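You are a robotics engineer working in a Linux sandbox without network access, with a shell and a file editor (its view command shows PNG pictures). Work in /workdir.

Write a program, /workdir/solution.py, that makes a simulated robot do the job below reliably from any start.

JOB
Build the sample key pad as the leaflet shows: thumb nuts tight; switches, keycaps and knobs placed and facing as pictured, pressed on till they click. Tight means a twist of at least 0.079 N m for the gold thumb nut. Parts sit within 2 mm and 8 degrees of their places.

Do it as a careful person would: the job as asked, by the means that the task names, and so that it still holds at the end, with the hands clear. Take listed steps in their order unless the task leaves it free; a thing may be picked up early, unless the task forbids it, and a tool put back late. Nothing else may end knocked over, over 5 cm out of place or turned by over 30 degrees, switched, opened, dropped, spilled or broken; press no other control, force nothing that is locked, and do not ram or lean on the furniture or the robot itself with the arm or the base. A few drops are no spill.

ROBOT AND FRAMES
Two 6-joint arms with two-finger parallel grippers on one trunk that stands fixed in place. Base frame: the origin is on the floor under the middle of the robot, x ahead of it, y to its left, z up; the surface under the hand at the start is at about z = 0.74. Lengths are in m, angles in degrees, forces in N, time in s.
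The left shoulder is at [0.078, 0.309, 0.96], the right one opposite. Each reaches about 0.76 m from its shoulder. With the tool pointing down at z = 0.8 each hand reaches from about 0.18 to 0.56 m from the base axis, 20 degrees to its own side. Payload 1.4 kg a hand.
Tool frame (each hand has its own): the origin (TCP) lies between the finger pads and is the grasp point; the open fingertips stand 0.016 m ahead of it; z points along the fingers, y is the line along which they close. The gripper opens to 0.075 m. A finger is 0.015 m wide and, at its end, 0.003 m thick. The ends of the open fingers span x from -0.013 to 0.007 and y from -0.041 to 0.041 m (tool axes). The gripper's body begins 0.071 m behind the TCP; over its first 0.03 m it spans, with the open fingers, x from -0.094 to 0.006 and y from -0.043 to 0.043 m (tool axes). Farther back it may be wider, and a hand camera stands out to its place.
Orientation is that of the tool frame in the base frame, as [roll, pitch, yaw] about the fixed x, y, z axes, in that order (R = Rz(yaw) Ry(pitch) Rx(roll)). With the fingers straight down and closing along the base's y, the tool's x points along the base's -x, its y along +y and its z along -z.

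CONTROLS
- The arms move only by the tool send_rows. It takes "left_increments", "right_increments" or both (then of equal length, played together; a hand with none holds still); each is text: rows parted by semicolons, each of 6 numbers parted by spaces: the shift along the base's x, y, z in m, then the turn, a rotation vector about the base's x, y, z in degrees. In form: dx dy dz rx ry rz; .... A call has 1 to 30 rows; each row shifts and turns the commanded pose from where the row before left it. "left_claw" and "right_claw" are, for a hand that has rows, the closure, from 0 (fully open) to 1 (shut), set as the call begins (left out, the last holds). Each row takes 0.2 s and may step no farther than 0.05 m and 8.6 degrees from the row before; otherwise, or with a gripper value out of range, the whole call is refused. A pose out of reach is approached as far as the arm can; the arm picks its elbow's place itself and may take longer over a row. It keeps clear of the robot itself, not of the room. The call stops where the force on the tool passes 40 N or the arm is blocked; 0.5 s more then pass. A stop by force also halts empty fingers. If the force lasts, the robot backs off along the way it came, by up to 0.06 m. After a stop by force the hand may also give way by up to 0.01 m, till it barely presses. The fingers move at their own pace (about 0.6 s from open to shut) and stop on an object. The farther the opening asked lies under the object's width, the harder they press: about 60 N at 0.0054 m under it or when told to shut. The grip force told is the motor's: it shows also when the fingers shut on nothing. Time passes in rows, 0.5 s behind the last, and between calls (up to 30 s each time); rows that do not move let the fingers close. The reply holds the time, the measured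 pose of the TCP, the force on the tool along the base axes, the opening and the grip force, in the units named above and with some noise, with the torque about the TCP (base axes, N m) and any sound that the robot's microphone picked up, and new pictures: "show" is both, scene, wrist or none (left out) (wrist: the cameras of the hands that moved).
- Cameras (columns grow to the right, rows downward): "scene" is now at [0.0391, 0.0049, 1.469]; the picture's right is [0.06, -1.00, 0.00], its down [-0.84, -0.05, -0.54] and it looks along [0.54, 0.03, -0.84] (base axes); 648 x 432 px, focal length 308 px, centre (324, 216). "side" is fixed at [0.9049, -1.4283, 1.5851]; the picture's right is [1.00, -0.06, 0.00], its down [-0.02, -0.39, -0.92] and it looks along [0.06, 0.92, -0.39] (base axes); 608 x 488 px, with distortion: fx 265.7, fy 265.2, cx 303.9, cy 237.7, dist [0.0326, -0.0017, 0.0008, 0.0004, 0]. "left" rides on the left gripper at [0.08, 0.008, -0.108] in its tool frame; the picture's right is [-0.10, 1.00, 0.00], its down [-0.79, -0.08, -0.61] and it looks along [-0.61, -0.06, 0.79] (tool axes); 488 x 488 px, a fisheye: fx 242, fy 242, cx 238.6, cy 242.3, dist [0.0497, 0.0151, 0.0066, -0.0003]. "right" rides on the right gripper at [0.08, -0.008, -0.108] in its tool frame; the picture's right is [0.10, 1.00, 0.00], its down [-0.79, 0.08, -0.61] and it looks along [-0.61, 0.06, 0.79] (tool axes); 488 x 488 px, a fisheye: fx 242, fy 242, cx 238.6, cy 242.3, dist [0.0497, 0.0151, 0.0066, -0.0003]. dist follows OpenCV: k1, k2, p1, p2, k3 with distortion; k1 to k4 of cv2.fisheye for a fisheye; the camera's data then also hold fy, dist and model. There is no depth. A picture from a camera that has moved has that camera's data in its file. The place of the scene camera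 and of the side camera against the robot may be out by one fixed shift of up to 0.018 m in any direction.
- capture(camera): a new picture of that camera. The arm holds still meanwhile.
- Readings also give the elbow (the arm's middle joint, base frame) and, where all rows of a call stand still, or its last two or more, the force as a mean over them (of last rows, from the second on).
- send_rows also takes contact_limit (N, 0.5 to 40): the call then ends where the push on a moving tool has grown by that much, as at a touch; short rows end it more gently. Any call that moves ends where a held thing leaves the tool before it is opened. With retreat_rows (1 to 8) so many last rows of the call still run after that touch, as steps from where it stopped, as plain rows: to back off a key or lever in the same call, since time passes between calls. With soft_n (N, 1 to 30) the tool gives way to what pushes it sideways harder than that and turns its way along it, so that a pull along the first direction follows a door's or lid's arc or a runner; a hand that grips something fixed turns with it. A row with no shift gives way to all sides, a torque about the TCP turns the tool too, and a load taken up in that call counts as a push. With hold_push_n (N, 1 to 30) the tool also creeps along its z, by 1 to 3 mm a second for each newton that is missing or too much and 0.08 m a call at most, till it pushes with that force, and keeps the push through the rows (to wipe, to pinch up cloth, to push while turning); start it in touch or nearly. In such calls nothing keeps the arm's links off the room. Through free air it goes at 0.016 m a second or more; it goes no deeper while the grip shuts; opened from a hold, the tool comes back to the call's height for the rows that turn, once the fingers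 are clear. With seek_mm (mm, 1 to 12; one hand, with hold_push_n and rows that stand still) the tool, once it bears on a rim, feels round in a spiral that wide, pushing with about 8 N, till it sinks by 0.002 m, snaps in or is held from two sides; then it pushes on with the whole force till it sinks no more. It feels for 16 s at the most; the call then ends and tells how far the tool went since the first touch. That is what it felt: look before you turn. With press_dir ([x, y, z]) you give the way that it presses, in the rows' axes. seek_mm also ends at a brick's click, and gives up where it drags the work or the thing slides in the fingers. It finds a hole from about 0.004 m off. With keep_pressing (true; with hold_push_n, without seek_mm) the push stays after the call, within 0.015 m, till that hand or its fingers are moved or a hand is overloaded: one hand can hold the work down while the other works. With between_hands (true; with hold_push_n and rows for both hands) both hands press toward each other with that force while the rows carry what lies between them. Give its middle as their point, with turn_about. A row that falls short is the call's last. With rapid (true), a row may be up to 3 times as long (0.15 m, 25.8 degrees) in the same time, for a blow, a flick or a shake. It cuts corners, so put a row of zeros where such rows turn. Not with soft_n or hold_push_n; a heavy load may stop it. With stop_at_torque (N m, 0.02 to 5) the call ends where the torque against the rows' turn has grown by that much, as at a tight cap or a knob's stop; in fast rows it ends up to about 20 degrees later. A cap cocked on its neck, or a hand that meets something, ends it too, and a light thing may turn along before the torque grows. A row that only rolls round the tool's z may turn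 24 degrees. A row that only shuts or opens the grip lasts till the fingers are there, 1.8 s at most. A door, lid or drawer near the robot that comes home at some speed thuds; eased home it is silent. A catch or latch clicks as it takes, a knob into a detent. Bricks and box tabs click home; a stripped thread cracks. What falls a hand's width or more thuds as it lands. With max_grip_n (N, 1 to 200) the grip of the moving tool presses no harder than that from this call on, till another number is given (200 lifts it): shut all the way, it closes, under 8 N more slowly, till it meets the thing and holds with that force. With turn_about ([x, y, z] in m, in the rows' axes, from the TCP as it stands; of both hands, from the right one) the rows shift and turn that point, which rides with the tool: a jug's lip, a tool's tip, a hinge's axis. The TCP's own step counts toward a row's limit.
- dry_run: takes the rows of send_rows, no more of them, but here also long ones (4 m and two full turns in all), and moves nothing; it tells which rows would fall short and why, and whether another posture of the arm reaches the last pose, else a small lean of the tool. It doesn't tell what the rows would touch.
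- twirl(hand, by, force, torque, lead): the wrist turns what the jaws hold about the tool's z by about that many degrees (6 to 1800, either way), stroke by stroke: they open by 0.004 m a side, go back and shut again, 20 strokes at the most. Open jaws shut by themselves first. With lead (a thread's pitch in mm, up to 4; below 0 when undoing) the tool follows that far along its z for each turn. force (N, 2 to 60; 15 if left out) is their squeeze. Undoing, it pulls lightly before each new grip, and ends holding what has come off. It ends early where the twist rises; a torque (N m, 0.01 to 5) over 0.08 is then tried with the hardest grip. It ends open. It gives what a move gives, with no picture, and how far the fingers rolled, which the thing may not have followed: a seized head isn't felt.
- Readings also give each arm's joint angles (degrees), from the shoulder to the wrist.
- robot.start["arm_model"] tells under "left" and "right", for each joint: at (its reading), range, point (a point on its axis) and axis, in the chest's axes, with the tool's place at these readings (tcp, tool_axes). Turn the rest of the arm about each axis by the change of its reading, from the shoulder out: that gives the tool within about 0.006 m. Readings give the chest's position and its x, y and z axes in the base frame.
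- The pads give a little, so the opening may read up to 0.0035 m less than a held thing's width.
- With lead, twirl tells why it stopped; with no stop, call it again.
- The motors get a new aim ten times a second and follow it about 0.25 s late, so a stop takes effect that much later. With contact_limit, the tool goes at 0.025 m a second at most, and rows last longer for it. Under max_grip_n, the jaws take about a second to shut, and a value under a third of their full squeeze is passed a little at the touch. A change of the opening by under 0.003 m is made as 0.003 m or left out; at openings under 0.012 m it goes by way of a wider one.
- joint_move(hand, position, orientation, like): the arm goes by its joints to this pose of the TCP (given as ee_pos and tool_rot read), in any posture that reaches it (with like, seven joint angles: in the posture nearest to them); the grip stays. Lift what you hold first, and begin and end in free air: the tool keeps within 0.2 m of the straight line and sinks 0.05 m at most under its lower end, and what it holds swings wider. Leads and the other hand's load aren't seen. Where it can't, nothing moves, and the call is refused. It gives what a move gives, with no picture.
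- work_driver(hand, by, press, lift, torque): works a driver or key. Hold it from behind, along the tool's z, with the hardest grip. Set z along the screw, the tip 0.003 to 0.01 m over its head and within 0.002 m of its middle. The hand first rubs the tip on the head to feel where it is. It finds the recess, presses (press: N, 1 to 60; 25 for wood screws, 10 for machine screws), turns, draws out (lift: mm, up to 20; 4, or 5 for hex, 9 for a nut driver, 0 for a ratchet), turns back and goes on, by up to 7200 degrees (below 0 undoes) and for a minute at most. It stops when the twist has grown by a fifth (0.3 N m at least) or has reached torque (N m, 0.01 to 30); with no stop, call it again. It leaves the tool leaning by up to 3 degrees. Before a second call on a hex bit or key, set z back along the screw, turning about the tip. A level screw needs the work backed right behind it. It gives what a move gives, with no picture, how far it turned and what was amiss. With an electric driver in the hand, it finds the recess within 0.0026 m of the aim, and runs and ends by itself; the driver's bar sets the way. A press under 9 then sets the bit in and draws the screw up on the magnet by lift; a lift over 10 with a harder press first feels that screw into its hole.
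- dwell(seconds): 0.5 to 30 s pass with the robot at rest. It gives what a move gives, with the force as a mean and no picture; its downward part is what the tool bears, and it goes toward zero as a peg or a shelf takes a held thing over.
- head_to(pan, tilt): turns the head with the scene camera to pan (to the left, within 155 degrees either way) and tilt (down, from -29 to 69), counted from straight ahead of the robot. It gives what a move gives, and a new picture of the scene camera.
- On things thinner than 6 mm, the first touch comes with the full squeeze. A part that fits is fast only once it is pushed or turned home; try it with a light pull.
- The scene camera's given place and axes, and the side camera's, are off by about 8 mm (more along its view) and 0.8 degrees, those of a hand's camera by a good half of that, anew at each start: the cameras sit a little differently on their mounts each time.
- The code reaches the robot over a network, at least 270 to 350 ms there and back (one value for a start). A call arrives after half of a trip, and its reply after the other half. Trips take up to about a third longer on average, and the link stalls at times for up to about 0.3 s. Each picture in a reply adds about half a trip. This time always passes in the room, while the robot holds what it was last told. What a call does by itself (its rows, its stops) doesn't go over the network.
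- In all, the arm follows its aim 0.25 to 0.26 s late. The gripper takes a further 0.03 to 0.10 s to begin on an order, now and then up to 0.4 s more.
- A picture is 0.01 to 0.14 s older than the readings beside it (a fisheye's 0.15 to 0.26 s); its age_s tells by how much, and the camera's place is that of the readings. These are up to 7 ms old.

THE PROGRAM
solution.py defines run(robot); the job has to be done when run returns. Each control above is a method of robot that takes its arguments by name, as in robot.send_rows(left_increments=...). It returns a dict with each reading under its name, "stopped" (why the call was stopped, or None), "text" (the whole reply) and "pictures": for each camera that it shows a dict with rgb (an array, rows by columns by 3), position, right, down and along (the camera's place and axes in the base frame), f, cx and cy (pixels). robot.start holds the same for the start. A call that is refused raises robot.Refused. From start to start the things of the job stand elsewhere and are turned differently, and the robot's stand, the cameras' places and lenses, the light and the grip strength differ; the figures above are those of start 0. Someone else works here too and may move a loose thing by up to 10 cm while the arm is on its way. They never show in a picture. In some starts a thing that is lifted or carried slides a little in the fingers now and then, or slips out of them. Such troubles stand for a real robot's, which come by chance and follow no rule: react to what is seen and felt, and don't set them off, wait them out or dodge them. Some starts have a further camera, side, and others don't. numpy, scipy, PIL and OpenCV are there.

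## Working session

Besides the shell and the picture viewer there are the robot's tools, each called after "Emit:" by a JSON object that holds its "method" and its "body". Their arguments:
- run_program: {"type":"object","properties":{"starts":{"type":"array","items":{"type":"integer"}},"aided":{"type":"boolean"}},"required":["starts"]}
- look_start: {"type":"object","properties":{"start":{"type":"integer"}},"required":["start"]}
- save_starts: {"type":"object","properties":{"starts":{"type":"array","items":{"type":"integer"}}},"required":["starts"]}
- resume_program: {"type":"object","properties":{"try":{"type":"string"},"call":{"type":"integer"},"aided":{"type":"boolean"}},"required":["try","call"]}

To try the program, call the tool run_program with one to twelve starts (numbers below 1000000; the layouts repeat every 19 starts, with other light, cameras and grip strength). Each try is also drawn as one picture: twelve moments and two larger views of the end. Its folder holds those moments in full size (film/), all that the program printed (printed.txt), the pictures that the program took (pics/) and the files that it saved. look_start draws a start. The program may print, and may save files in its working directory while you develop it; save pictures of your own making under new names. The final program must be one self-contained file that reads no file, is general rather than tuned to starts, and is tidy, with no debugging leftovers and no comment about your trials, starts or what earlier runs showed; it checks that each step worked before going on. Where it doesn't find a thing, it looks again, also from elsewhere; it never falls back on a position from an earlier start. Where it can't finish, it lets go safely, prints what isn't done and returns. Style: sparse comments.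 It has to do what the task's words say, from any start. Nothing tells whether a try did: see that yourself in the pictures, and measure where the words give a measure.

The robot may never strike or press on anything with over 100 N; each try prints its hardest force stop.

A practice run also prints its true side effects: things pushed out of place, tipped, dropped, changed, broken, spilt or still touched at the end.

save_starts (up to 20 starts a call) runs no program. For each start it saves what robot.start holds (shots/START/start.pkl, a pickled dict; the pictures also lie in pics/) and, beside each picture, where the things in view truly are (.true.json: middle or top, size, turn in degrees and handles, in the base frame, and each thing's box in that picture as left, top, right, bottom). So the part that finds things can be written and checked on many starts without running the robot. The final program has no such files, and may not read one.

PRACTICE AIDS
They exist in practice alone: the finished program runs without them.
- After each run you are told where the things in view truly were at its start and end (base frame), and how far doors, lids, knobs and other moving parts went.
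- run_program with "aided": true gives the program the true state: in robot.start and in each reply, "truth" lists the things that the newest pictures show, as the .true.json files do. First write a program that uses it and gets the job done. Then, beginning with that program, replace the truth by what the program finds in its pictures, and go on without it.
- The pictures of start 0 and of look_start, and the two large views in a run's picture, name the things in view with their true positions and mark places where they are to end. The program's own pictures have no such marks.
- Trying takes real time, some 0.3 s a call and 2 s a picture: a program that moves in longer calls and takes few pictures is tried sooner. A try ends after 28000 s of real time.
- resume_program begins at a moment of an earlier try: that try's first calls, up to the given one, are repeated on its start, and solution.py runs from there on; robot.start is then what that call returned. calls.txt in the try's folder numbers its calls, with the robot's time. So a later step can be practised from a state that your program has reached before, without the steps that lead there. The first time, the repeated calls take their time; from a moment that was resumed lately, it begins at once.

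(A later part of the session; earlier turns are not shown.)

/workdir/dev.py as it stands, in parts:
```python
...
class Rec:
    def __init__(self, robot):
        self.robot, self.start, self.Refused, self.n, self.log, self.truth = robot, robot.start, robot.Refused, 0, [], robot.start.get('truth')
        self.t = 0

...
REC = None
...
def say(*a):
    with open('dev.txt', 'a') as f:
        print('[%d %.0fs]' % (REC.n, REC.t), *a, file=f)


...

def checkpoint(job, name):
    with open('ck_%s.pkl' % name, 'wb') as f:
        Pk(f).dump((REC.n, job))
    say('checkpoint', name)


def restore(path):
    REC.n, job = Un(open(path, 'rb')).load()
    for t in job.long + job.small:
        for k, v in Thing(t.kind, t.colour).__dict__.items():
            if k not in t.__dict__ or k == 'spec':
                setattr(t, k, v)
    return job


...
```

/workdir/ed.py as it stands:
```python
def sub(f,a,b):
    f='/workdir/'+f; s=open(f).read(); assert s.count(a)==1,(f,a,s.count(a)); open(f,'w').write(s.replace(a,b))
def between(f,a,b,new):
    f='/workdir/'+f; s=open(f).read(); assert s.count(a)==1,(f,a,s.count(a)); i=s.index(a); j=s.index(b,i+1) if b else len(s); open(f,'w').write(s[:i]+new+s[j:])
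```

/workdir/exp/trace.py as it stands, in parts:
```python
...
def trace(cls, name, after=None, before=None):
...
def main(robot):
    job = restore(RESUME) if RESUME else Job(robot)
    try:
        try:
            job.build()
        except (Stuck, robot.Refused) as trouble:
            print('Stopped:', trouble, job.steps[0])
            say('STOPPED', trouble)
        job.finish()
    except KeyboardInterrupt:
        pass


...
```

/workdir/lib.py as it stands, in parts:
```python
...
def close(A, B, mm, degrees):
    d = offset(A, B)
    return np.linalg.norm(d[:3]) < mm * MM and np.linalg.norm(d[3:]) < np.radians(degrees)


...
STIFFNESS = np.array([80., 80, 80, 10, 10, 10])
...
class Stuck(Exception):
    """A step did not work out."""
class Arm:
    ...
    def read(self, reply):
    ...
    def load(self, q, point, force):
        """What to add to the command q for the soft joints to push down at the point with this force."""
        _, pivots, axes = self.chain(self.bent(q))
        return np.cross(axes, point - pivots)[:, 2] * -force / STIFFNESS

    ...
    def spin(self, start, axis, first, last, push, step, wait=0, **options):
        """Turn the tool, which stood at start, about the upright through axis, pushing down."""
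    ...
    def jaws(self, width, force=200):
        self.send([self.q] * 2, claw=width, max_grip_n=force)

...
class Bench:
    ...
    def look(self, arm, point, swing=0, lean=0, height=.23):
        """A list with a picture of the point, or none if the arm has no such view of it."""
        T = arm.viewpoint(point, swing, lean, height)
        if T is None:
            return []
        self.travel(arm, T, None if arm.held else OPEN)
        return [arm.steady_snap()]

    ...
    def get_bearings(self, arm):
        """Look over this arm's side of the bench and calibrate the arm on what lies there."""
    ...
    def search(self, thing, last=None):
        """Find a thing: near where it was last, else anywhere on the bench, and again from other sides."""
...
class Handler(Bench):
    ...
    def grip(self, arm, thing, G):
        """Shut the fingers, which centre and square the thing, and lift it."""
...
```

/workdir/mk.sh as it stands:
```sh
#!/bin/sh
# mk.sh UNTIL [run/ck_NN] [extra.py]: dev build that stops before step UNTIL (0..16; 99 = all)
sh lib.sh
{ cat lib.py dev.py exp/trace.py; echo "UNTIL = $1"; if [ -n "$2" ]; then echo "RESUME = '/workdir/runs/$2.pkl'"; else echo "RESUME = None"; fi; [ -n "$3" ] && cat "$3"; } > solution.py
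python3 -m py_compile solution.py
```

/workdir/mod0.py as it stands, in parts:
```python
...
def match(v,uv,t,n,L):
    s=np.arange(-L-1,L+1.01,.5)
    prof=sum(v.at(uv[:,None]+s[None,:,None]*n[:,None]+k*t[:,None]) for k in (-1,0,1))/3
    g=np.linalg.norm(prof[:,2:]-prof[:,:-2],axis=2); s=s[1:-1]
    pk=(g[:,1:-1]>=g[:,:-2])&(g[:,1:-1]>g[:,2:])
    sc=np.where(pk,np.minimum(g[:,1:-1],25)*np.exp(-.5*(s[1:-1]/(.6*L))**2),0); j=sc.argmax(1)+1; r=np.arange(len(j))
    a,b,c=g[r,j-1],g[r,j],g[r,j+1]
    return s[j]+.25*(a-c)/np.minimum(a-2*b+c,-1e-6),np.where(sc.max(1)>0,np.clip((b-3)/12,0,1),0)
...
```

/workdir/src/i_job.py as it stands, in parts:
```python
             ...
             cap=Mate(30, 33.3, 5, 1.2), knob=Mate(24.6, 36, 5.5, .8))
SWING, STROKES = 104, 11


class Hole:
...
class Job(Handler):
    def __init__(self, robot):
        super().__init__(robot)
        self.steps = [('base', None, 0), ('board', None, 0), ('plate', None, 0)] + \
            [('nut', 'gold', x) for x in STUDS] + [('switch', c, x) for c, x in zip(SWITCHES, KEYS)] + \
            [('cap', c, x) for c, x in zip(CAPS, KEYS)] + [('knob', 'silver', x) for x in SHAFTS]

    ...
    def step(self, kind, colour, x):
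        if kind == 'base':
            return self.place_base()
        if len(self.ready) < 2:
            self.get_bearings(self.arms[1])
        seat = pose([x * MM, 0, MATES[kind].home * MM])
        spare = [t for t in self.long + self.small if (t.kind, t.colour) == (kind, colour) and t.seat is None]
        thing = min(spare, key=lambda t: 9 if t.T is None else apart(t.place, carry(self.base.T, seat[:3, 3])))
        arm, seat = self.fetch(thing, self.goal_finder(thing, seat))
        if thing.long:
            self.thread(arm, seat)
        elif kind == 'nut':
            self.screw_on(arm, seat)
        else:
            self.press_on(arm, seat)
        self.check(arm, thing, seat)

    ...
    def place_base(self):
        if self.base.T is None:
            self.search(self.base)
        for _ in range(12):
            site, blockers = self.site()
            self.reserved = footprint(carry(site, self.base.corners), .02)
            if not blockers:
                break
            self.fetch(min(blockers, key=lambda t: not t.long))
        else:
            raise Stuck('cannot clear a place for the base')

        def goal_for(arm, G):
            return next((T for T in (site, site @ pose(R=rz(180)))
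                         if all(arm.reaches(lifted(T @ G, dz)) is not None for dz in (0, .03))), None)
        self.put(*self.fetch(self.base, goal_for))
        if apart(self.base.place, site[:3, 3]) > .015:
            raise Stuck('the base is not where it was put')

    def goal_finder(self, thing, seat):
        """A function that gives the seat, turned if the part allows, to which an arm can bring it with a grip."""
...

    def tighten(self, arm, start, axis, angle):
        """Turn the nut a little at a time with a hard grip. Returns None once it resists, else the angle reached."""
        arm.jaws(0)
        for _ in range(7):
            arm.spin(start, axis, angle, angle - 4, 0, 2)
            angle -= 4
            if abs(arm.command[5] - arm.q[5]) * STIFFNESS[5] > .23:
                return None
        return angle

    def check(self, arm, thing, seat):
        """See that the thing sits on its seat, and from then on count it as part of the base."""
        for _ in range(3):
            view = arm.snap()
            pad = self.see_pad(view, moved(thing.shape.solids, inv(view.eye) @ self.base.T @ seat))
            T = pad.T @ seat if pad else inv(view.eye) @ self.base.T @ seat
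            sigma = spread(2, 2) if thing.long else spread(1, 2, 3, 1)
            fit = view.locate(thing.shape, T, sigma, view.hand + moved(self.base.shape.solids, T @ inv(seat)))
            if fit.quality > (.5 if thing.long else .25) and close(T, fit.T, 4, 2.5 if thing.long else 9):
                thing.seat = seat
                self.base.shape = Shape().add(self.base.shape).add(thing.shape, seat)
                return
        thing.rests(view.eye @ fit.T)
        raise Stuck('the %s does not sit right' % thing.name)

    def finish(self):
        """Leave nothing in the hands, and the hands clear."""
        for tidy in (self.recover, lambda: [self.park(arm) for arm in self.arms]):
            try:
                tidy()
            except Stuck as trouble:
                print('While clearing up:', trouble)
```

Emit:
{"method": "resume_program", "body": {"try": "035_start0", "call": 192, "aided": true}}

```text
start 0: the program ran to its end; ended at 639 s after 97 calls; force stops 0; side effects: wkey nut1 is still touched; picture: runs/038_start0/film.png
truly, at the start (base frame, m): key pad base middle [0.454, 0.014, 0.755], turned -9.0 degrees; key pad board middle [0.417, 0.297, 0.752], turned -115.0 degrees; switch plate middle [0.582, 0.289, 0.758], turned -89.0 degrees; gold thumb nut middle [0.418, -0.159, 0.747], turned 106.0 degrees; plain silver knob middle [0.54, -0.168, 0.748], turned -33.0 degrees; gold thumb nut middle [0.605, -0.203, 0.747], turned -24.0 degrees; plain silver knob middle [0.396, -0.222, 0.748], turned -45.0 degrees; red key switch middle [0.69, -0.264, 0.748], turned -80.0 degrees; brown key switch middle [0.584, -0.06, 0.748], turned 172.0 degrees; blue key switch middle [0.351, -0.207, 0.748], turned 69.0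 degrees; yellow key switch middle [0.682, -0.153, 0.748], turned 113.0 degrees; white back keycap middle [0.667, 0.056, 0.745], turned 68.0 degrees; green play keycap middle [0.518, 0.192, 0.745], turned -55.0 degrees; orange pause keycap middle [0.607, 0.101, 0.745], turned -157.0 degrees; grey skip keycap middle [0.485, -0.274, 0.745], turned 59.0 degrees; corroded grey battery middle [0.61, -0.46, 0.766], turned -90.0 degrees
truly, at the end (base frame, m): key pad base middle [0.3, -0.004, 0.755], turned -89.0 degrees; key pad board middle [0.3, -0.004, 0.766], turned -89.0 degrees; switch plate middle [0.3, -0.004, 0.76], turned -89.0 degrees; gold thumb nut middle [0.299, 0.081, 0.77], turned -116.0 degrees; plain silver knob middle [0.54, -0.168, 0.748], turned -33.0 degrees; gold thumb nut middle [0.301, -0.089, 0.77], turned 72.0 degrees; plain silver knob middle [0.396, -0.222, 0.748], turned -45.0 degrees; red key switch middle [0.69, -0.264, 0.748], turned -80.0 degrees; brown key switch middle [0.584, -0.06, 0.748], turned 172.0 degrees; blue key switch middle [0.351, -0.207, 0.748], turned 69.0 degrees; yellow key switch middle [0.682, -0.153, 0.748], turned 113.0 degrees; white back keycap middle [0.667, 0.056, 0.745], turned 68.0 degrees; green play keycap middle [0.518, 0.192, 0.745], turned -55.0 degrees; orange pause keycap middle [0.607, 0.101, 0.745], turned -157.0 degrees; grey skip keycap middle [0.485, -0.274, 0.745], turned 59.0 degrees
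calls 289 pictures 33 sim 638.0 real 414
```

```bash
cd /workdir && ls -d runs/* | tail -1; cat $(ls -d runs/* | tail -1)/dev.txt | grep "TQ\|>>\|STUCK\|spin .* -104\|peck" | cut -c1-190
```

```text
runs/038_start0
[217 491s]   peck aim [-3.9 -2.3  0. ] landed [-4.6 -1.7  0.1] over rim -0.1 Fz 10.0
[219 495s]   peck aim [-0. -0.  0.] landed [ 1.6 -0.5 -0.2] over rim -3.2 Fz 6.6
[245 592s] TQ gripped -6.339827785263196 lag [-0.02 -0.05  0.05 -0.21 -0.02  0.14] J6 -100.0 Tz 0.03 nut (107.0, [0.302, -0.089]) base [(-89.0, [0.3, -0.004])]
[247 594s] TQ 0 -10.339827785263196 lag [-0.07  0.7  -0.4  -0.14  0.47  0.87] J6 -96.4 Tz 0.07 nut (103.0, [0.302, -0.089]) base [(-89.0, [0.3, -0.004])]
[249 596s] TQ 0 -14.339827785263196 lag [-0.02  0.67 -0.42 -0.18  0.29  1.07] J6 -92.6 Tz 0.14 nut (99.0, [0.302, -0.089]) base [(-89.0, [0.3, -0.004])]
[251 598s] TQ 0 -18.339827785263196 lag [-0.1   0.78 -0.55 -0.13  0.18  1.39] J6 -88.9 Tz 0.11 nut (96.0, [0.301, -0.089]) base [(-89.0, [0.3, -0.004])]
[253 600s] TQ 0 -22.339827785263196 lag [-0.16  0.59 -0.28 -0.41  0.17  1.5 ] J6 -85.1 Tz 0.1 nut (92.0, [0.301, -0.089]) base [(-89.0, [0.3, -0.004])]
[255 602s] TQ 0 -26.339827785263196 lag [-0.27  0.55 -0.26 -0.46  0.08  1.42] J6 -81.1 Tz 0.15 nut (88.0, [0.301, -0.089]) base [(-89.0, [0.3, -0.004])]
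[257 604s] TQ 0 -30.339827785263196 lag [-0.4   0.54 -0.26 -0.52 -0.12  1.76] J6 -77.6 Tz 0.21 nut (85.0, [0.301, -0.089]) base [(-89.0, [0.3, -0.004])]
[259 606s] TQ 0 -34.339827785263196 lag [-0.43  0.6  -0.33 -0.45 -0.22  1.87] J6 -73.8 Tz 0.23 nut (81.0, [0.301, -0.089]) base [(-89.0, [0.3, -0.004])]
[261 609s] TQ 0 -38.339827785263196 lag [-0.41  0.63 -0.36 -0.45 -0.16  2.23] J6 -70.4 Tz 0.34 nut (78.0, [0.301, -0.089]) base [(-89.0, [0.3, -0.004])]
[263 611s] TQ 15 -42.339827785263196 lag [-0.48  3.75  1.52 -2.32 -3.23  2.1 ] J6 -66.5 Tz 0.25 nut (78.0, [0.301, -0.089]) base [(-89.0, [0.3, -0.004])]
[265 613s] TQ 15 -46.339827785263196 lag [-0.65  3.9   1.17 -2.02 -3.21  1.89] J6 -62.5 Tz 0.24 nut (78.0, [0.301, -0.089]) base [(-89.0, [0.3, -0.004])]
[267 615s] TQ 15 -50.339827785263196 lag [-0.56  3.62  1.57 -2.42 -3.38  1.38] J6 -58.3 Tz 0.16 nut (78.0, [0.301, -0.089]) base [(-89.0, [0.3, -0.004])]
[269 617s] TQ 15 -54.339827785263196 lag [-0.47  3.34  1.53 -2.52 -2.97  1.05] J6 -54.2 Tz 0.09 nut (78.0, [0.301, -0.089]) base [(-89.0, [0.3, -0.004])]
[271 619s] TQ 15 -58.339827785263196 lag [-0.48  3.19  1.59 -2.67 -2.62  1.58] J6 -51.1 Tz 0.16 nut (77.0, [0.301, -0.089]) base [(-89.0, [0.3, -0.004])]
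[273 621s] TQ 15 -62.339827785263196 lag [-0.51  3.02  1.51 -2.81 -2.38  2.06] J6 -47.9 Tz 0.25 nut (77.0, [0.301, -0.089]) base [(-89.0, [0.3, -0.004])]
[275 624s] TQ 15 -66.3398277852632 lag [-0.63  2.86  1.7  -3.14 -2.35  2.26] J6 -44.5 Tz 0.33 nut (76.0, [0.301, -0.089]) base [(-89.0, [0.3, -0.004])]
[277 626s] TQ 15 -70.3398277852632 lag [-0.47  2.87  1.52 -3.23 -2.14  2.55] J6 -41.1 Tz 0.28 nut (74.0, [0.301, -0.089]) base [(-89.0, [0.3, -0.004])]
[279 628s] TQ 15 -74.3398277852632 lag [-0.51  2.92  1.35 -3.01 -1.63  2.45] J6 -37.4 Tz 0.28 nut (73.0, [0.301, -0.089]) base [(-89.0, [0.3, -0.004])]
[281 630s] TQ 15 -78.3398277852632 lag [-0.45  2.95  1.37 -3.01 -1.53  2.21] J6 -33.6 Tz 0.25 nut (73.0, [0.301, -0.089]) base [(-89.0, [0.3, -0.004])]
[283 632s] TQ 15 -82.3398277852632 lag [-0.37  2.85  1.3  -3.   -1.22  1.95] J6 -29.7 Tz 0.18 nut (72.0, [0.301, -0.089]) base [(-89.0, [0.3, -0.004])]
[285 634s] TQ 15 -86.3398277852632 lag [-0.37  2.96  1.22 -2.94 -1.05  1.58] J6 -25.8 Tz 0.15 nut (72.0, [0.301, -0.089]) base [(-89.0, [0.3, -0.004])]
[287 636s] TQ 15 -90.3398277852632 lag [-0.39  2.82  1.35 -3.12 -1.12  1.28] J6 -22.0 Tz 0.06 nut (72.0, [0.301, -0.089]) base [(-89.0, [0.3, -0.004])]
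[289 638s] TQ 15 -94.3398277852632 lag [-0.21  2.67  1.22 -2.99 -0.74  1.74] J6 -18.9 Tz 0.16 nut (72.0, [0.301, -0.089]) base [(-89.0, [0.3, -0.004])]
```

```bash
cd /workdir && export OMP_NUM_THREADS=1 && grep "spin" runs/038_start0/dev.txt | head -12 | cut -c1-100; grep "spin" runs/035_start0/dev.txt | awk '{printf "%s/%s ", $7,$9}'; echo; cat > /tmp/a.py <<'E'
import pickle,glob,numpy as np
np.set_printoptions(precision=2,suppress=True)
for f in sorted(glob.glob('/workdir/runs/0[23]*/sent.pkl')):
    S=pickle.load(open(f,'rb'))
    out=[]
    for side in ('left','right'):
        s=[x for x in S if x[1]==side]
        if len(s)<8: continue
        q=np.array([x[3] for x in s]); c=np.array([x[2] for x in s])
        d=np.degrees(np.diff(q,axis=0)); lag=np.degrees(c-q)[1:]
        m=np.abs(d[:,5])>5
        out.append(np.percentile((lag[:,5]*np.sign(d[:,5]))[m],[10,50,90]))
    print(f.split('/')[-2],*out)
E
python3 /tmp/a.py
```

```text
[220 501s]   spin 0 -214 lag 0.3 Tz 0.0 w 12.7 at [ 2.6 -3.2 -0.5]
[224 513s]   spin -6 -214 lag 0.1 Tz 0.06 w 13.2 at [ 2.5 -2.8 -0.1]
[226 521s]   spin -6 -214 lag 0.5 Tz 0.03 w 13.2 at [ 3.6 -4.2 -0.1]
[228 529s]   spin -6 -214 lag 0.4 Tz 0.02 w 13.2 at [ 3.  -3.4 -1.4]
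[230 537s]   spin -6 -214 lag 0.6 Tz 0.05 w 13.2 at [ 2.6 -5.  -2.9]
[232 545s]   spin -6 -214 lag 0.4 Tz 0.0 w 13.5 at [ 2.6 -3.  -0.3]
[234 554s]   spin -6 -214 lag 0.2 Tz 0.04 w 13.5 at [ 1.9 -3.2 -1.6]
[236 562s]   spin -6 -214 lag 0.4 Tz 0.03 w 13.5 at [ 2.7 -3.6 -0.3]
[238 570s]   spin -6 -214 lag 0.4 Tz 0.0 w 13.5 at [ 1.9 -2.8 -0.6]
[240 579s]   spin -6 -214 lag 0.3 Tz -0.01 w 13.2 at [ 3.  -4.7 -0.8]
[242 587s]   spin -6 -214 lag 0.5 Tz 0.04 w 13.5 at [ 1.5 -2.4 -0.7]
[246 594s]   spin -6 -10 lag 0.9 Tz 0.07 w 12.7 at [-0.8 -0.1  0.2]
0.7/0.01 0.3/0.02 0.5/0.01 0.5/0.03 0.4/0.02 0.7/0.01 0.4/0.07 0.5/0.04 0.4/0.01 0.4/0.03 0.4/0.05 1.0/0.03 1.3/0.05 1.1/0.13 1.2/0.03 1.2/0.1 1.5/0.09 0.2/0.07 0.2/0.05 0.3/0.05 0.4/0.03 0.4/0.01 0.6/0.03 0.6/0.01 0.4/0.05 0.4/0.03 0.6/0.06 0.6/0.02 1.4/0.08 
020_start0 [0.13 0.13 0.13]
021_start0 [-0.19 -0.09 -0.  ]
022_start0 [0.13 0.36 0.4 ]
023_start0 [0.39 0.5  0.64]
024_start0 [0.17 0.26 0.43]
025_start0 [0.07 0.31 0.56]
026_start0 [0.79 1.42 1.8 ]
028_start19 [0.04 0.26 0.51] [0.01 0.26 0.57]
029_start20 [0.19 0.31 0.5 ] [0.07 0.43 0.47]
029_start21 [-0.03  0.21  0.42] [0.08 0.21 0.41]
029_start22 [-0.    0.21  0.43] [0.16 0.39 0.58]
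029_start23 [0.27 0.41 0.47] [0.11 0.32 0.39]
029_start24 [0.07 0.25 0.51] [0.05 0.43 0.54]
029_start25 [0.06 0.19 0.44] [0.18 0.33 0.52]
029_start26 [0.09 0.25 0.5 ] [0.02 0.18 0.43]
029_start27 [0.19 0.38 0.58]
029_start28 [0.12 0.26 0.49] [0.1  0.18 0.43]
029_start29 [0.18 0.37 0.53] [0.09 0.19 0.45]
029_start30 [0.06 0.25 0.44] [0.19 0.32 0.57]
029_start31 [0.13 0.22 0.32] [0.06 0.36 0.53]
030_start27 [0.14 0.33 0.56] [0.2  0.27 0.39]
030_start32 [0.14 0.39 0.52] [0.15 0.21 0.31]
030_start33 [0.15 0.29 0.42] [0.14 0.43 0.66]
030_start34 [0.11 0.25 0.33] [0.07 0.27 0.37]
030_start35 [0.1  0.3  0.37] [0.08 0.24 0.38]
030_start36 [0.13 0.23 0.4 ] [-0.18  0.21  0.44]
030_start37 [0.2  0.34 0.53] [0.09 0.29 0.41]
031_start31
032_start26 [0.04 0.25 0.54] [0.03 0.25 0.48]
032_start28 [0.14 0.26 0.41] [0.17 0.33 0.61]
032_start31 [0.11 0.32 0.5 ] [0.11 0.32 0.47]
032_start36 [0.15 0.31 0.42] [0.21 0.4  0.61]
033_start31
034_start0 [0.04 0.3  0.57] [0.07 0.25 0.38]
035_start0 [0.11 0.38 0.57]
036_start0 [0.13 0.32 0.51] [0.08 0.34 0.49]
037_start0 [0.1  0.24 0.47] [0.14 0.29 0.41]
038_start0 [0.15 0.37 0.53]
```

```bash
cd /workdir && python3 - <<'E'
from ed import *
between('src/i_job.py',"""    def tighten(self""","""    def check(self""",'''    def tighten(self, arm, start, axis, angle):
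        """Turn the nut a little at a time with a hard grip. Returns None once it is tight, else the angle reached."""
        arm.jaws(0)
        twists = [0]
        for _ in range(10):
            arm.spin(start, axis, angle, angle - 4, 0, 2)
            angle -= 4
            twists.append(abs(arm.command[5] - arm.q[5]) * STIFFNESS[5] - WRIST_FRICTION)
            if np.mean(twists[-2:]) > 2.5 * TIGHT:
                return None
        return None if np.mean(sorted(twists)[-2:]) > 2 * TIGHT else angle

''')
sub('src/i_job.py',"SWING, STROKES = 104, 11\n","SWING, STROKES = 104, 11\nTIGHT, WRIST_FRICTION = .079, .065  # N m\n")
sub('src/i_job.py',"""        if len(self.ready) < 2:
            self.get_bearings(self.arms[1])
""","""        if len(self.ready) < 2:
            self.get_bearings(self.arms[1])
        if self.base.T is None or not close(self.home, self.base.T, 25, 15):
            self.place_base()
""")
sub('src/i_job.py',"""            raise Stuck('the base is not where it was put')
""","""            raise Stuck('the base is not where it was put')
        self.home = self.base.T
""")
sub('src/i_job.py',"""        super().__init__(robot)
        self.steps""","""        super().__init__(robot)
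        self.home = None
        self.steps""")
sub('dev.py',"""    for t in job.long + job.small:
""","""    job.__dict__.setdefault('home', job.base.T)
    for t in job.long + job.small:
""")
sub('exp/trace.py',"""        job.finish()
    except""","""        if REC.truth and job.base.T is not None and not any(a.held for a in job.arms):
            job.look(job.arms[1], job.base.place, 0, 10, .2)
            say('FINAL', [(t['name'], t['centre'], t['yaw'], t['tilt']) for t in REC.truth])
        job.finish()
        say('END')
    except""")
E
cat > sm.py <<'E'
# summary of runs: sm.py 039 [-v]
import sys,glob,re,numpy as np
WANT={'key pad board':(0,0,11,360),'switch plate':(0,0,5,360),'white':(-58,0,20,360),'green':(-38.95,0,20,360),'orange':(-19.9,0,20,180),'grey skip':(-.85,0,20,360)}
for d in sorted(glob.glob('/workdir/runs/%s_*'%sys.argv[1]),key=lambda d:int(d.split('start')[1])):
    try: L=open(d+'/dev.txt').read().split('\n')
    except OSError: print(d,'no dev.txt'); continue
    n=int(d.split('start')[1]); t=lambda l:int(re.match(r'\[\d+ (\d+)s',l).group(1))
    L2=[l for l in L if re.match(r'\[\d+ \d+s',l)]
    steps=[];cur=None
    for l in L2:
        if 'checkpoint' in l: cur=dict(t=t(l),p=0,g=0,f=0,tw=[],n=l.split()[-1]); steps.append(cur)
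        elif cur:
            if ' peck ' in l: cur['p']+=1
            if ' grip True' in l: cur['g']+=1
            m=re.search(r'  press (\d+)',l)
            if m: cur['f']=int(m.group(1))
            m=re.search(r'spin \S+ \S+ lag (\S+)',l)
            if m: cur['tw'].append(m.group(1))
    s=' '.join('%dp%s'%(c['p'],'/%dN'%c['f'] if c['f'] else '/'+','.join(c['tw'][-2:])+'(%d)'%len(c['tw']) if c['tw'] else '') for c in steps[1:15] if c['p'])
    bad='no final'
    for l in L2:
        if 'FINAL' in l:
            F=eval(l.split('FINAL ')[1]); b=[f for f in F if f[0]=='key pad base']
            if not b: continue
            b=b[0]; a=np.radians(b[2]); R=np.array([[np.cos(a),np.sin(a),0],[-np.sin(a),np.cos(a),0],[0,0,1]]); bad=[]; cnt=0
            for f in F:
                p=R@(np.array(f[1])-b[1])*1000; y=f[2]-b[2]
                w=next((v for k,v in WANT.items() if k in f[0]),None)
                if 'gold' in f[0]: w=(85*np.sign(p[0]),0,15,1)
                if 'knob' in f[0]: w=(28 if p[0]<42 else 56,0,18,1)
                if w:
                    cnt+=1
                    if np.abs(p-w[:3]).max()>2.1 or abs((y+w[3]/2)%w[3]-w[3]/2)>4 or f[3]>3: bad.append((f[0],p.round(),y,f[3]))
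            bad='OK' if not bad and cnt==10 else 'BAD %d %s'%(cnt,bad)
    print('start %d (L%d) %ds %s grips %d |'%(n,n%19,t(L2[-1]),bad[:200],sum(c['g'] for c in steps)),s)
    ev=[re.sub(r'\s+',' ',l)[:110] for l in L if re.search(r'STUCK|SEARCH|STOPPED|Error|thud|pop|crack|grip False|False pics|stopped|blocked',l)]
    out=[]
    for e in ev:
        k=e.split('] ',1)[-1]
        if out and out[-1][1]==k: out[-1][2]+=1
        else: out.append([e,k,1])
    for e,k,c in out[:int(sys.argv[2]) if len(sys.argv)>2 else 8]: print('     ',e,'x%d'%c if c>1 else '')
E
python3 sm.py 037; sh mk.sh 99
```

```text
start 0 (L0) 1384s no final grips 11 | 2p/18N 2p/24N 2p/10N 2p/18N 2p/24N 2p/24N
      [414 0s] SEARCH yellow switch 
      [487 1028s] SEARCH white cap 
```

Emit:
{"method": "run_program", "body": {"starts": [39,40,41,42,43,44,45,46,47,48,49,50], "aided": true}}

```text
start 39: the simulator could not run this start; take another

start 40: the simulator could not run this start; take another

start 41: the program ran to its end; ended at 1664 s after 712 calls; force stops 0; side effects: none; picture: runs/039_start41/film.png
truly, at the start (base frame, m): key pad base middle [0.475, 0.132, 0.755], turned -82.0 degrees; key pad board middle [0.347, 0.288, 0.75], turned -68.0 degrees; switch plate middle [0.515, 0.35, 0.758], turned -92.0 degrees; gold thumb nut middle [0.397, 0.109, 0.747], turned -91.0 degrees; plain silver knob middle [0.571, -0.11, 0.748], turned 73.0 degrees; gold thumb nut middle [0.572, -0.048, 0.747], turned 154.0 degrees; plain silver knob middle [0.618, 0.091, 0.748], turned -164.0 degrees; red key switch middle [0.26, -0.146, 0.748], turned -67.0 degrees; brown key switch middle [0.301, -0.062, 0.748], turned -121.0 degrees;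 blue key switch middle [0.603, 0.044, 0.748], turned -10.0 degrees; yellow key switch middle [0.395, -0.219, 0.748], turned -109.0 degrees; white back keycap middle [0.331, 0.152, 0.745], turned 46.0 degrees; green play keycap middle [0.285, 0.0, 0.745], turned -143.0 degrees; orange pause keycap middle [0.543, 0.004, 0.745], turned 100.0 degrees; grey skip keycap middle [0.305, 0.097, 0.745], turned -178.0 degrees
truly, at the end (base frame, m): key pad base middle [0.354, -0.009, 0.755], turned -98.0 degrees; key pad board middle [0.353, -0.009, 0.766], turned -99.0 degrees; switch plate middle [0.353, -0.009, 0.76], turned -99.0 degrees; gold thumb nut middle [0.366, 0.075, 0.77], turned -54.0 degrees; plain silver knob middle [0.349, -0.036, 0.773], turned 18.0 degrees; gold thumb nut middle [0.341, -0.093, 0.77], turned 174.0 degrees; plain silver knob middle [0.45, 0.034, 0.748], turned -173.0 degrees; red key switch middle [0.362, 0.048, 0.766], turned -8.0 degrees; brown key switch middle [0.359, 0.029, 0.766], turned -100.0 degrees; yellow key switch middle [0.354, -0.008, 0.766], turned -9.0 degrees; white back keycap middle [0.362, 0.048, 0.775], turned -99.0 degrees; green play keycap middle [0.359, 0.029, 0.775], turned -100.0 degrees; orange pause keycap middle [0.356, 0.011, 0.775], turned -96.0 degrees; grey skip keycap middle [0.354, -0.008, 0.775], turned -100.0 degrees; battery cover middle [0.445, -0.615, 0.82], turned -90.0 degrees; red thumb nut middle [0.445, -0.672, 0.842], turned -90.0 degrees
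solution.py:1944: RuntimeWarning: invalid value encountered in arccos
  return '%s at %s swing %d tilt %d' % (arm.side, (P[:3, 3] / MM).round(), wrap(h - arm.bearing(P[:3, 3])), np.degrees(np.arccos(-P[2, 2])))
), 'clash %d' % s.clash_meter(t)(t.T @ r[1]), 'direct' if r[2] is None else 'via ' + desc(r[0], r[2] @ r[1])))
                                                                                           ~~~~^^^^^^^^^^^^^^^^^^
  File "solution.py", line 1944, in desc
    return '%s at %s swing %d tilt %d' % (arm.side, (P[:3, 3] / MM).round(), wrap(h - arm.bearing(P[:3, 3])), np.degrees(np.arccos(-P[2, 2])))
           ~~~~~~~~~~~~~~~~~~~~~~~~~~~~^~~~~~~~~~~~~~~~~~~~~~~~~~~~~~~~~~~~~~~~~~~~~~~~~~~~~~~~~~~~~~~~~~~~~~~~~~~~~~~~~~~~~~~~~~~~~~~~~~~~~~~
ValueError: cannot convert float NaN to integer

calls 712 pictures 249 sim 1660.5 real 3257

start 42: the simulator could not run this start; take another

start 43: the program did not end by itself; ended at 80 s after 44 calls; force stops 0; side effects: none; picture: runs/039_start43/film.png
truly, at the start (base frame, m): key pad base middle [0.549, -0.017, 0.755], turned -175.0 degrees; key pad board middle [0.347, -0.017, 0.75], turned -46.0 degrees; switch plate middle [0.493, 0.251, 0.758], turned -72.0 degrees; gold thumb nut middle [0.49, -0.09, 0.747], turned -151.0 degrees; plain silver knob middle [0.559, -0.346, 0.748], turned -26.0 degrees; gold thumb nut middle [0.541, -0.139, 0.747], turned 42.0 degrees; plain silver knob middle [0.614, -0.135, 0.748], turned -61.0 degrees; red key switch middle [0.699, -0.229, 0.748], turned -24.0 degrees; brown key switch middle [0.486, -0.277, 0.748], turned -167.0 degrees; blue key switch middle [0.518, 0.043, 0.748], turned 142.0 degrees; yellow key switch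 middle [0.598, -0.254, 0.748], turned 108.0 degrees; white back keycap middle [0.475, -0.329, 0.745], turned 124.0 degrees; green play keycap middle [0.291, -0.061, 0.745], turned 151.0 degrees; orange pause keycap middle [0.52, -0.217, 0.745], turned -102.0 degrees; grey skip keycap middle [0.561, -0.177, 0.745], turned 135.0 degrees; battery cover middle [0.445, -0.715, 0.82], turned -90.0 degrees
truly, at the end (base frame, m): key pad base middle [0.549, -0.017, 0.755], turned -175.0 degrees; key pad board middle [0.347, -0.017, 0.75], turned -46.0 degrees; switch plate middle [0.493, 0.251, 0.758], turned -72.0 degrees; gold thumb nut middle [0.49, -0.09, 0.747], turned -151.0 degrees; plain silver knob middle [0.559, -0.346, 0.748], turned -26.0 degrees; gold thumb nut middle [0.541, -0.139, 0.747], turned 42.0 degrees; plain silver knob middle [0.614, -0.135, 0.748], turned -61.0 degrees; red key switch middle [0.699, -0.229, 0.748], turned -24.0 degrees; brown key switch middle [0.486, -0.277, 0.748], turned -167.0 degrees; blue key switch middle [0.518, 0.043, 0.748], turned 142.0 degrees; yellow key switch middle [0.598, -0.254, 0.748], turned 108.0 degrees; white back keycap middle [0.475, -0.329, 0.745], turned 124.0 degrees; green play keycap middle [0.291, -0.061, 0.745], turned 151.0 degrees; orange pause keycap middle [0.52, -0.217, 0.745], turned -102.0 degrees; grey skip keycap middle [0.561, -0.177, 0.745], turned 135.0 degrees; leaflet middle [0.787, 0.048, 0.873], turned -85.0 degrees

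start 44: the simulator could not run this start; take another

start 45: the simulator could not run this start; take another

start 46: the simulator could not run this start; take another

start 47: the program ran to its end; ended at 614 s after 290 calls; force stops 1, the hardest at 40 N; side effects: none; picture: runs/039_start47/film.png
truly, at the start (base frame, m): key pad base middle [0.53, 0.085, 0.755], turned -90.0 degrees; key pad board middle [0.372, 0.176, 0.75], turned -179.0 degrees; switch plate middle [0.568, 0.312, 0.758], turned -89.0 degrees; gold thumb nut middle [0.447, 0.075, 0.747], turned 5.0 degrees; plain silver knob middle [0.428, 0.129, 0.748], turned 152.0 degrees; gold thumb nut middle [0.391, -0.043, 0.747], turned 144.0 degrees; plain silver knob middle [0.559, -0.075, 0.748], turned 78.0 degrees; red key switch middle [0.453, 0.034, 0.748], turned 174.0 degrees; brown key switch middle [0.386, 0.019, 0.748], turned -71.0 degrees; blue key switch middle [0.6, -0.045, 0.748], turned -117.0 degrees; yellow key switch middle [0.42, -0.083, 0.748], turned -109.0 degrees; white back keycap middle [0.603, -0.266, 0.745], turned -99.0 degrees; green play keycap middle [0.54, -0.169, 0.745], turned 146.0 degrees; orange pause keycap middle [0.593, 0.005, 0.745], turned -105.0 degrees; grey skip keycap middle [0.347, 0.094, 0.745], turned -108.0 degrees; corroded grey battery middle [0.61, -0.46, 0.766], turned -90.0 degrees
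truly, at the end (base frame, m): key pad base middle [0.341, -0.028, 0.755], turned -90.0 degrees; key pad board middle [0.342, -0.027, 0.766], turned -90.0 degrees; switch plate middle [0.568, 0.312, 0.758], turned -89.0 degrees; gold thumb nut middle [0.447, 0.075, 0.747], turned 5.0 degrees; plain silver knob middle [0.428, 0.129, 0.748], turned 152.0 degrees; gold thumb nut middle [0.391, -0.043, 0.747], turned 144.0 degrees; plain silver knob middle [0.559, -0.075, 0.748], turned 78.0 degrees; red key switch middle [0.453, 0.034, 0.748], turned 174.0 degrees; brown key switch middle [0.437, -0.01, 0.748], turned -32.0 degrees; blue key switch middle [0.6, -0.045, 0.748], turned -117.0 degrees; yellow key switch middle [0.42, -0.083, 0.748], turned -109.0 degrees; white back keycap middle [0.603, -0.266, 0.745], turned -99.0 degrees; green play keycap middle [0.54, -0.169, 0.745], turned 146.0 degrees; orange pause keycap middle [0.593, 0.005, 0.745], turned -105.0 degrees; grey skip keycap middle [0.347, 0.094, 0.745], turned -108.0 degrees; battery cover middle [0.495, -0.665, 0.82], turned -90.0 degrees
Stopped: the board does not sit right ('board', None, 0)
calls 290 pictures 140 sim 613.4 real 1494

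start 48: the program ran to its end; ended at 3382 s after 1505 calls; force stops 0; side effects: none; picture: runs/039_start48/film.png
truly, at the start (base frame, m): key pad base middle [0.562, 0.149, 0.755], turned 52.0 degrees; key pad board middle [0.389, 0.433, 0.753], turned 103.0 degrees; switch plate middle [0.501, 0.375, 0.754], turned -97.0 degrees; gold thumb nut middle [0.312, 0.065, 0.747], turned 51.0 degrees; plain silver knob middle [0.429, 0.125, 0.748], turned 80.0 degrees; gold thumb nut middle [0.443, 0.219, 0.747], turned 11.0 degrees; plain silver knob middle [0.501, -0.102, 0.748], turned 78.0 degrees; red key switch middle [0.625, -0.009, 0.748], turned -154.0 degrees; brown key switch middle [0.496, -0.171, 0.748], turned -72.0 degrees; blue key switch middle [0.59, -0.008, 0.748], turned -82.0 degrees; yellow key switch middle [0.429, 0.17, 0.748], turned 53.0 degrees; white back keycap middle [0.56, 0.027, 0.745], turned -98.0 degrees; green play keycap middle [0.308, -0.062, 0.745], turned -168.0 degrees; orange pause keycap middle [0.448, -0.217, 0.745], turned -64.0 degrees; grey skip keycap middle [0.517, -0.018, 0.745], turned 70.0 degrees; corroded grey battery middle [0.56, -0.41, 0.766], turned -90.0 degrees
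truly, at the end (base frame, m): key pad base middle [0.356, -0.002, 0.755], turned 90.0 degrees; key pad board middle [0.357, -0.002, 0.766], turned 90.0 degrees; switch plate middle [0.357, -0.002, 0.76], turned 90.0 degrees; gold thumb nut middle [0.356, -0.087, 0.77], turned 5.0 degrees; plain silver knob middle [0.429, 0.125, 0.748], turned 80.0 degrees; gold thumb nut middle [0.357, 0.083, 0.77], turned 62.0 degrees; plain silver knob middle [0.501, -0.102, 0.748], turned 78.0 degrees; red key switch middle [0.357, -0.06, 0.766], turned -1.0 degrees; blue key switch middle [0.357, -0.022, 0.766], turned -90.0 degrees; yellow key switch middle [0.357, -0.003, 0.766], turned 0.0 degrees; white back keycap middle [0.357, -0.06, 0.775], turned 90.0 degrees; green play keycap middle [0.357, -0.041, 0.775], turned 87.0 degrees; orange pause keycap middle [0.448, -0.217, 0.745], turned -64.0 degrees; grey skip keycap middle [0.517, -0.018, 0.745], turned 70.0 degrees; battery cover middle [0.445, -0.615, 0.82], turned -90.0 degrees; red thumb nut middle [0.445, -0.672, 0.842], turned -90.0 degrees
Stopped: cannot find the green cap ('cap', 'green', -38.95)
calls 1505 pictures 612 sim 3381.6 real 5954

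start 49: the program ran to its end; ended at 1857 s after 894 calls; force stops 0; side effects: none; picture: runs/039_start49/film.png
truly, at the start (base frame, m): key pad base middle [0.306, 0.174, 0.755], turned -176.0 degrees; key pad board middle [0.396, 0.355, 0.76], turned -112.0 degrees; switch plate middle [0.537, 0.369, 0.758], turned -91.0 degrees; gold thumb nut middle [0.302, -0.089, 0.747], turned 66.0 degrees; plain silver knob middle [0.513, -0.019, 0.748], turned -9.0 degrees; gold thumb nut middle [0.295, -0.135, 0.747], turned -83.0 degrees; plain silver knob middle [0.345, -0.211, 0.748], turned 91.0 degrees; red key switch middle [0.6, 0.066, 0.748], turned -107.0 degrees; brown key switch middle [0.358, -0.049, 0.748], turned 164.0 degrees; blue key switch middle [0.602, 0.182, 0.748], turned 6.0 degrees; yellow key switch middle [0.46, 0.168, 0.748], turned -172.0 degrees; white back keycap middle [0.548, -0.191, 0.745], turned 156.0 degrees; green play keycap middle [0.489, 0.094, 0.745], turned 152.0 degrees; orange pause keycap middle [0.567, -0.1, 0.745], turned 5.0 degrees; grey skip keycap middle [0.418, 0.083, 0.745], turned -176.0 degrees; battery cover middle [0.445, -0.615, 0.82], turned -90.0 degrees
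truly, at the end (base frame, m): key pad base middle [0.338, 0.002, 0.755], turned 94.0 degrees; key pad board middle [0.338, 0.002, 0.766], turned 94.0 degrees; switch plate middle [0.338, 0.002, 0.76], turned 94.0 degrees; gold thumb nut middle [0.344, -0.083, 0.77], turned 68.0 degrees; plain silver knob middle [0.513, -0.019, 0.748], turned -9.0 degrees; gold thumb nut middle [0.331, 0.087, 0.77], turned -78.0 degrees; plain silver knob middle [0.345, -0.211, 0.748], turned 91.0 degrees; red key switch middle [0.515, 0.147, 0.748], turned -149.0 degrees; brown key switch middle [0.446, 0.041, 0.748], turned 180.0 degrees; blue key switch middle [0.602, 0.182, 0.748], turned 6.0 degrees; yellow key switch middle [0.46, 0.168, 0.748], turned -172.0 degrees; white back keycap middle [0.548, -0.191, 0.745], turned 156.0 degrees; green play keycap middle [0.489, 0.094, 0.745], turned 152.0 degrees; orange pause keycap middle [0.567, -0.1, 0.745], turned 5.0 degrees; grey skip keycap middle [0.418, 0.083, 0.745], turned -176.0 degrees; battery cover middle [0.445, -0.615, 0.82], turned -90.0 degrees
Stopped: no hand can get at the red switch ('switch', 'red', -58.0)
calls 894 pictures 477 sim 1856.7 real 3046

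start 50: the simulator could not run this start; take another
```

```bash
cd /workdir && python3 sm.py 039
```

```text
/workdir/runs/039_start39 no dev.txt
/workdir/runs/039_start40 no dev.txt
start 41 (L3) 1660s no final grips 22 | 2p 2p 3p/-1.4,-2.2(16) 9p/-1.3,-1.4(21) 2p/18N 24p/29N 7p/18N 9p/24N 2p/18N 4p/24N 2p/24N 2p/24N 4p/18N
      [297 735s] confirm red switch False pics 4 q 0.53 moved [ -4.7 -0.6 14.3 -3.9 148.6 13.7] 
      [297 735s] SEARCH red switch 
      [326 796s] confirm brown switch False pics 4 q 0.42 moved [0. 0. 0. 0. 0. 0.] 
      [326 796s] SEARCH brown switch 
      [356 874s] >> send_rows stopped in row 6 (left hand): the arm was blocked (hand on something outside); the com x3
      [403 995s] STUCK the brown switch does not go in 
      [414 1008s] confirm brown switch False pics 4 q 0.42 moved [0. 0. 0. 0. 0. 0.] 
      [414 1008s] SEARCH brown switch 
/workdir/runs/039_start42 no dev.txt
/workdir/runs/039_start43 no dev.txt
/workdir/runs/039_start44 no dev.txt
/workdir/runs/039_start45 no dev.txt
/workdir/runs/039_start46 no dev.txt
start 47 (L9) 613s BAD 10 [('switch plate', array([-340.,  227.,    3.]), 1.0, 0), ('gold thumb nut', array([-103.,  106.,   -8.]), 95.0, 0), ('plain silver knob', array([-157.,   87.,   -7.]), 242.0, 0), ('gold thumb n grips 8 | 19p
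      [73 193s] STUCK the left arm cannot reach there 
      [81 210s] >> send_rows stopped in row 8 (left hand): the force on the tool passed its limit at 40 N (the readi 
      [82 211s] STUCK the left arm was stopped on its way 
      [158 364s] STUCK the board does not sit right x6
      [285 591s] STOPPED the board does not sit right 
start 48 (L10) 3382s BAD 10 [('plain silver knob', array([127., -73.,  -7.]), -10.0, 0), ('plain silver knob', array([-100., -145.,   -7.]), -12.0, 0), ('orange pause keycap', array([-215.,  -92.,  -10.]), -154.0, 0), ('g grips 24 | 1p 12p 5p/1.4,1.9(14) 7p/-1.6,-1.5(17) 112p/10N 37p/29N 17p/18N 23p/18N 4p/10N 4p
      [131 325s] STUCK the left arm cannot reach there 
      [290 781s] confirm red switch False pics 4 q 0.51 moved [ -3.1 1. 15.3 -118.7 115.5 -16.6] 
      [290 781s] SEARCH red switch 
      [318 851s] >> send_rows stopped in row 6 (left hand): the arm was blocked (hand on something outside); the com x3
      [347 925s] STUCK the red switch does not go in 
      [378 990s] >> send_rows stopped in row 6 (left hand): the arm was blocked (hand on something outside); the com 
      [394 1032s] >> send_rows stopped in row 6 (left hand): the arm was blocked (hand on something outside); the co 
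      [405 1064s] STUCK the red switch does not go in 
start 49 (L11) 1857s BAD 10 [('plain silver knob', array([ -33., -173.,   -7.]), -103.0, 0), ('plain silver knob', array([-213.,    8.,   -7.]), -3.0, 0), ('white back keycap', array([-207., -196.,  -10.]), 62.0, 0), ('gr grips 9 | 13p 1p 4p/-1.7,-1.8(19) 3p/-1.4,-1.7(21)
      [126 272s] STUCK the board does not sit right x2
      [325 781s] grip False w 2.8 
      [332 790s] confirm red switch False pics 4 q 0.53 moved [ 3.6 4.2 13.7 105.1 108.8 -32. ] 
      [332 790s] SEARCH red switch 
      [404 925s] confirm red switch False pics 4 q 0.32 moved [0. 0. 0. 0. 0. 0.] 
      [404 925s] SEARCH red switch 
      [486 1080s] confirm red switch False pics 4 q 0.43 moved [-10.7 3.5 -22.6 17.5 -18.4 -1.6] 
      [486 1080s] SEARCH red switch 
/workdir/runs/039_start50 no dev.txt
```

```bash
cd /workdir && cat /sys/fs/cgroup/memory.events /sys/fs/cgroup/memory.max /sys/fs/cgroup/memory.peak 2>/dev/null; dmesg 2>/dev/null | grep -i "kill" | tail -5; free -m; ls -la runs/039_start39 runs/039_start43 | head -30; tail -3 runs/039_start43/printed.txt; df -h /workdir | tail -1; du -sh runs
```

```text
               total        used        free      shared  buff/cache   available
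Mem:            3984         354        3463          13         394        3630
Swap:              0           0           0
runs/039_start39:
total 112
drwxr-xr-x  4 agent agent  4096 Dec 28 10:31 .
drwxr-xr-x 75 agent agent  4096 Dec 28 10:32 ..
drwxr-xr-x  2 agent agent  4096 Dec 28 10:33 .link
drwxr-xr-x  2 agent agent  4096 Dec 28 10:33 pics
-rw-r--r--  1 agent agent     0 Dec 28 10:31 printed.txt
-rw-r--r--  1 agent agent 94488 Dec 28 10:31 solution.py

runs/039_start43:
total 1656
drwxr-xr-x  4 agent agent    4096 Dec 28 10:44 .
drwxr-xr-x 75 agent agent    4096 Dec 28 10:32 ..
-rw-r--r--  1 agent agent     808 Jan  1  1970 calls.txt
drwxr-xr-x  2 agent agent    4096 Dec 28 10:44 film
-rw-r--r--  1 agent agent 1573939 Jan  1  1970 film.png
drwxr-xr-x  2 agent agent    4096 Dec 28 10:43 pics
-rw-r--r--  1 agent agent       0 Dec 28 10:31 printed.txt
-rw-r--r--  1 agent agent   94488 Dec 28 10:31 solution.py
/dev/vda        252G  4.1G   78G   6% /
2.0G	runs
```

```bash
cd /workdir && f(){ awk -v a=$2 -v b=$3 '{n=substr($1,2)+0} n>=a && n<=b' runs/$1/dev.txt | grep -v "checkpoint" | cut -c1-${4:-165}; }; declare -f f > f.sh; f 039_start47 60 165 | grep -v "held q" | head -70
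```

```text
[62 170s]   grip True w 14.7 off [ 0.2  0.1  2.  -0.  -2.6  0.8]
[69 184s]   confirm brown switch True pics 1 q 0.69 moved [-0.9 -0.9  1.3  1.2  0.8 -1. ]
[69 184s]   put brown switch [-0.  -1.1  1.9  1.2 -7.2 -0.9]
[69 184s] site [ 0.32 -0.03] -95.0 []
[69 184s] plan base tilt 0 left at [505.  81. 758.] swing -63 tilt 0 clash 0 direct
[71 190s]   confirm base True pics 1 q 0.81 moved [ 0.8  2.8 -0.5 -1.2  0.2  0.1]
[73 193s]   STUCK the left arm cannot reach there
[73 193s] === STEP base None 0
[73 193s] site [ 0.32 -0.03] -95.0 []
[73 193s] plan base tilt 1 left at [514.  80. 759.] swing -64 tilt 14 clash 0 direct
[77 200s]   confirm base True pics 2 q 0.79 moved [-4.6 -7.3  1.1  0.1 -0.4 -0.1]
[77 200s] plan base tilt 1 left at [507.  81. 759.] swing -63 tilt 1 clash 0 direct
[80 205s]   confirm base True pics 2 q 0.82 moved [ 4.5  3.  -1.8 -0.5  0.7 -0.1]
[81 210s]    >> send_rows stopped in row 8 (left hand): the force on the tool passed its limit at 40 N (the readings are from after the stop); the commanded pose is 
[82 211s]   STUCK the left arm was stopped on its way
[82 211s] === STEP base None 0
[82 211s] site [ 0.32 -0.03] -90.0 []
[82 211s] plan base tilt 1 left at [510.  80. 758.] swing -64 tilt 14 clash 0 direct
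[86 215s]   confirm base True pics 3 q 0.79 moved [-3.  -1.   3.5  1.  -1.   0.2]
[88 220s]   grip miss [-0.8  0.2  1.5] q 0.75
[91 224s]   grip True w 48.8 off [-0.  -0.1 -1.5 -0.2 -0.1  0.1]
[99 238s]   confirm base True pics 2 q 0.75 moved [ 0.4 -0.7  6.1 -0.8 -0.  -0. ]
[99 238s]   put base [-1.7 -1.3  4.1 -0.8 -0.  -0.2]
[99 238s] === STEP board None 0
[138 315s] bearings right [ 0.41 -0.21  1.4   1.2  -1.98  2.24] missing [] sightings 156 misfit [ 7.4  26.61]
[138 315s] plan board tilt 1 left at [322. 181. 761.] swing -63 tilt 1 clash 0 direct
[141 335s]   confirm board True pics 1 q 0.76 moved [ 1.7 -0.2 -0.2  1.5  0.2 -0.1]
[143 339s]   grip miss [ 0.8  0.3 -0.9] q 0.74
[146 343s]   grip True w 11.0 off [ 0.4 -0.1  0.1 -0.2  0.6 -0. ]
[148 350s]     pad ('q 0.80', array([1.9, 0.4, 2.4, 0.2, 0.2, 0.2]))
[148 350s]   sight {} layer [0. 0. 0.] part [-2.4 45.6 26.3 -0.  -0.  -0.4]
[150 356s]   peck aim [0. 0. 0.] landed [-0.4  0.2  0.1] over rim -6.5 Fz 0.7
[156 364s]     pad ('q 0.53', array([ 1.5, -0.9, -2.5,  0. , -0.4, -0.1]))
[157 364s]     pad ('q 0.55', array([-0.9,  0.1, -5.7,  0. , -0.3, -0.2]))
[158 364s]     pad ('q 0.55', array([-0.5, -0.1, -5.4,  0. , -0.4, -0.2]))
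[158 364s]   STUCK the board does not sit right
[158 364s] === STEP board None 0
[158 364s] plan board tilt 0 left at [325. -52. 778.] swing -35 tilt 0 clash 0 direct
[160 372s]   confirm board True pics 1 q 0.81 moved [-0.3 -0.9 -0.8 -0.4 -0.4 -0.2]
[164 380s]   grip miss [ 1.2 -1.8 -0.1] q 0.77
```

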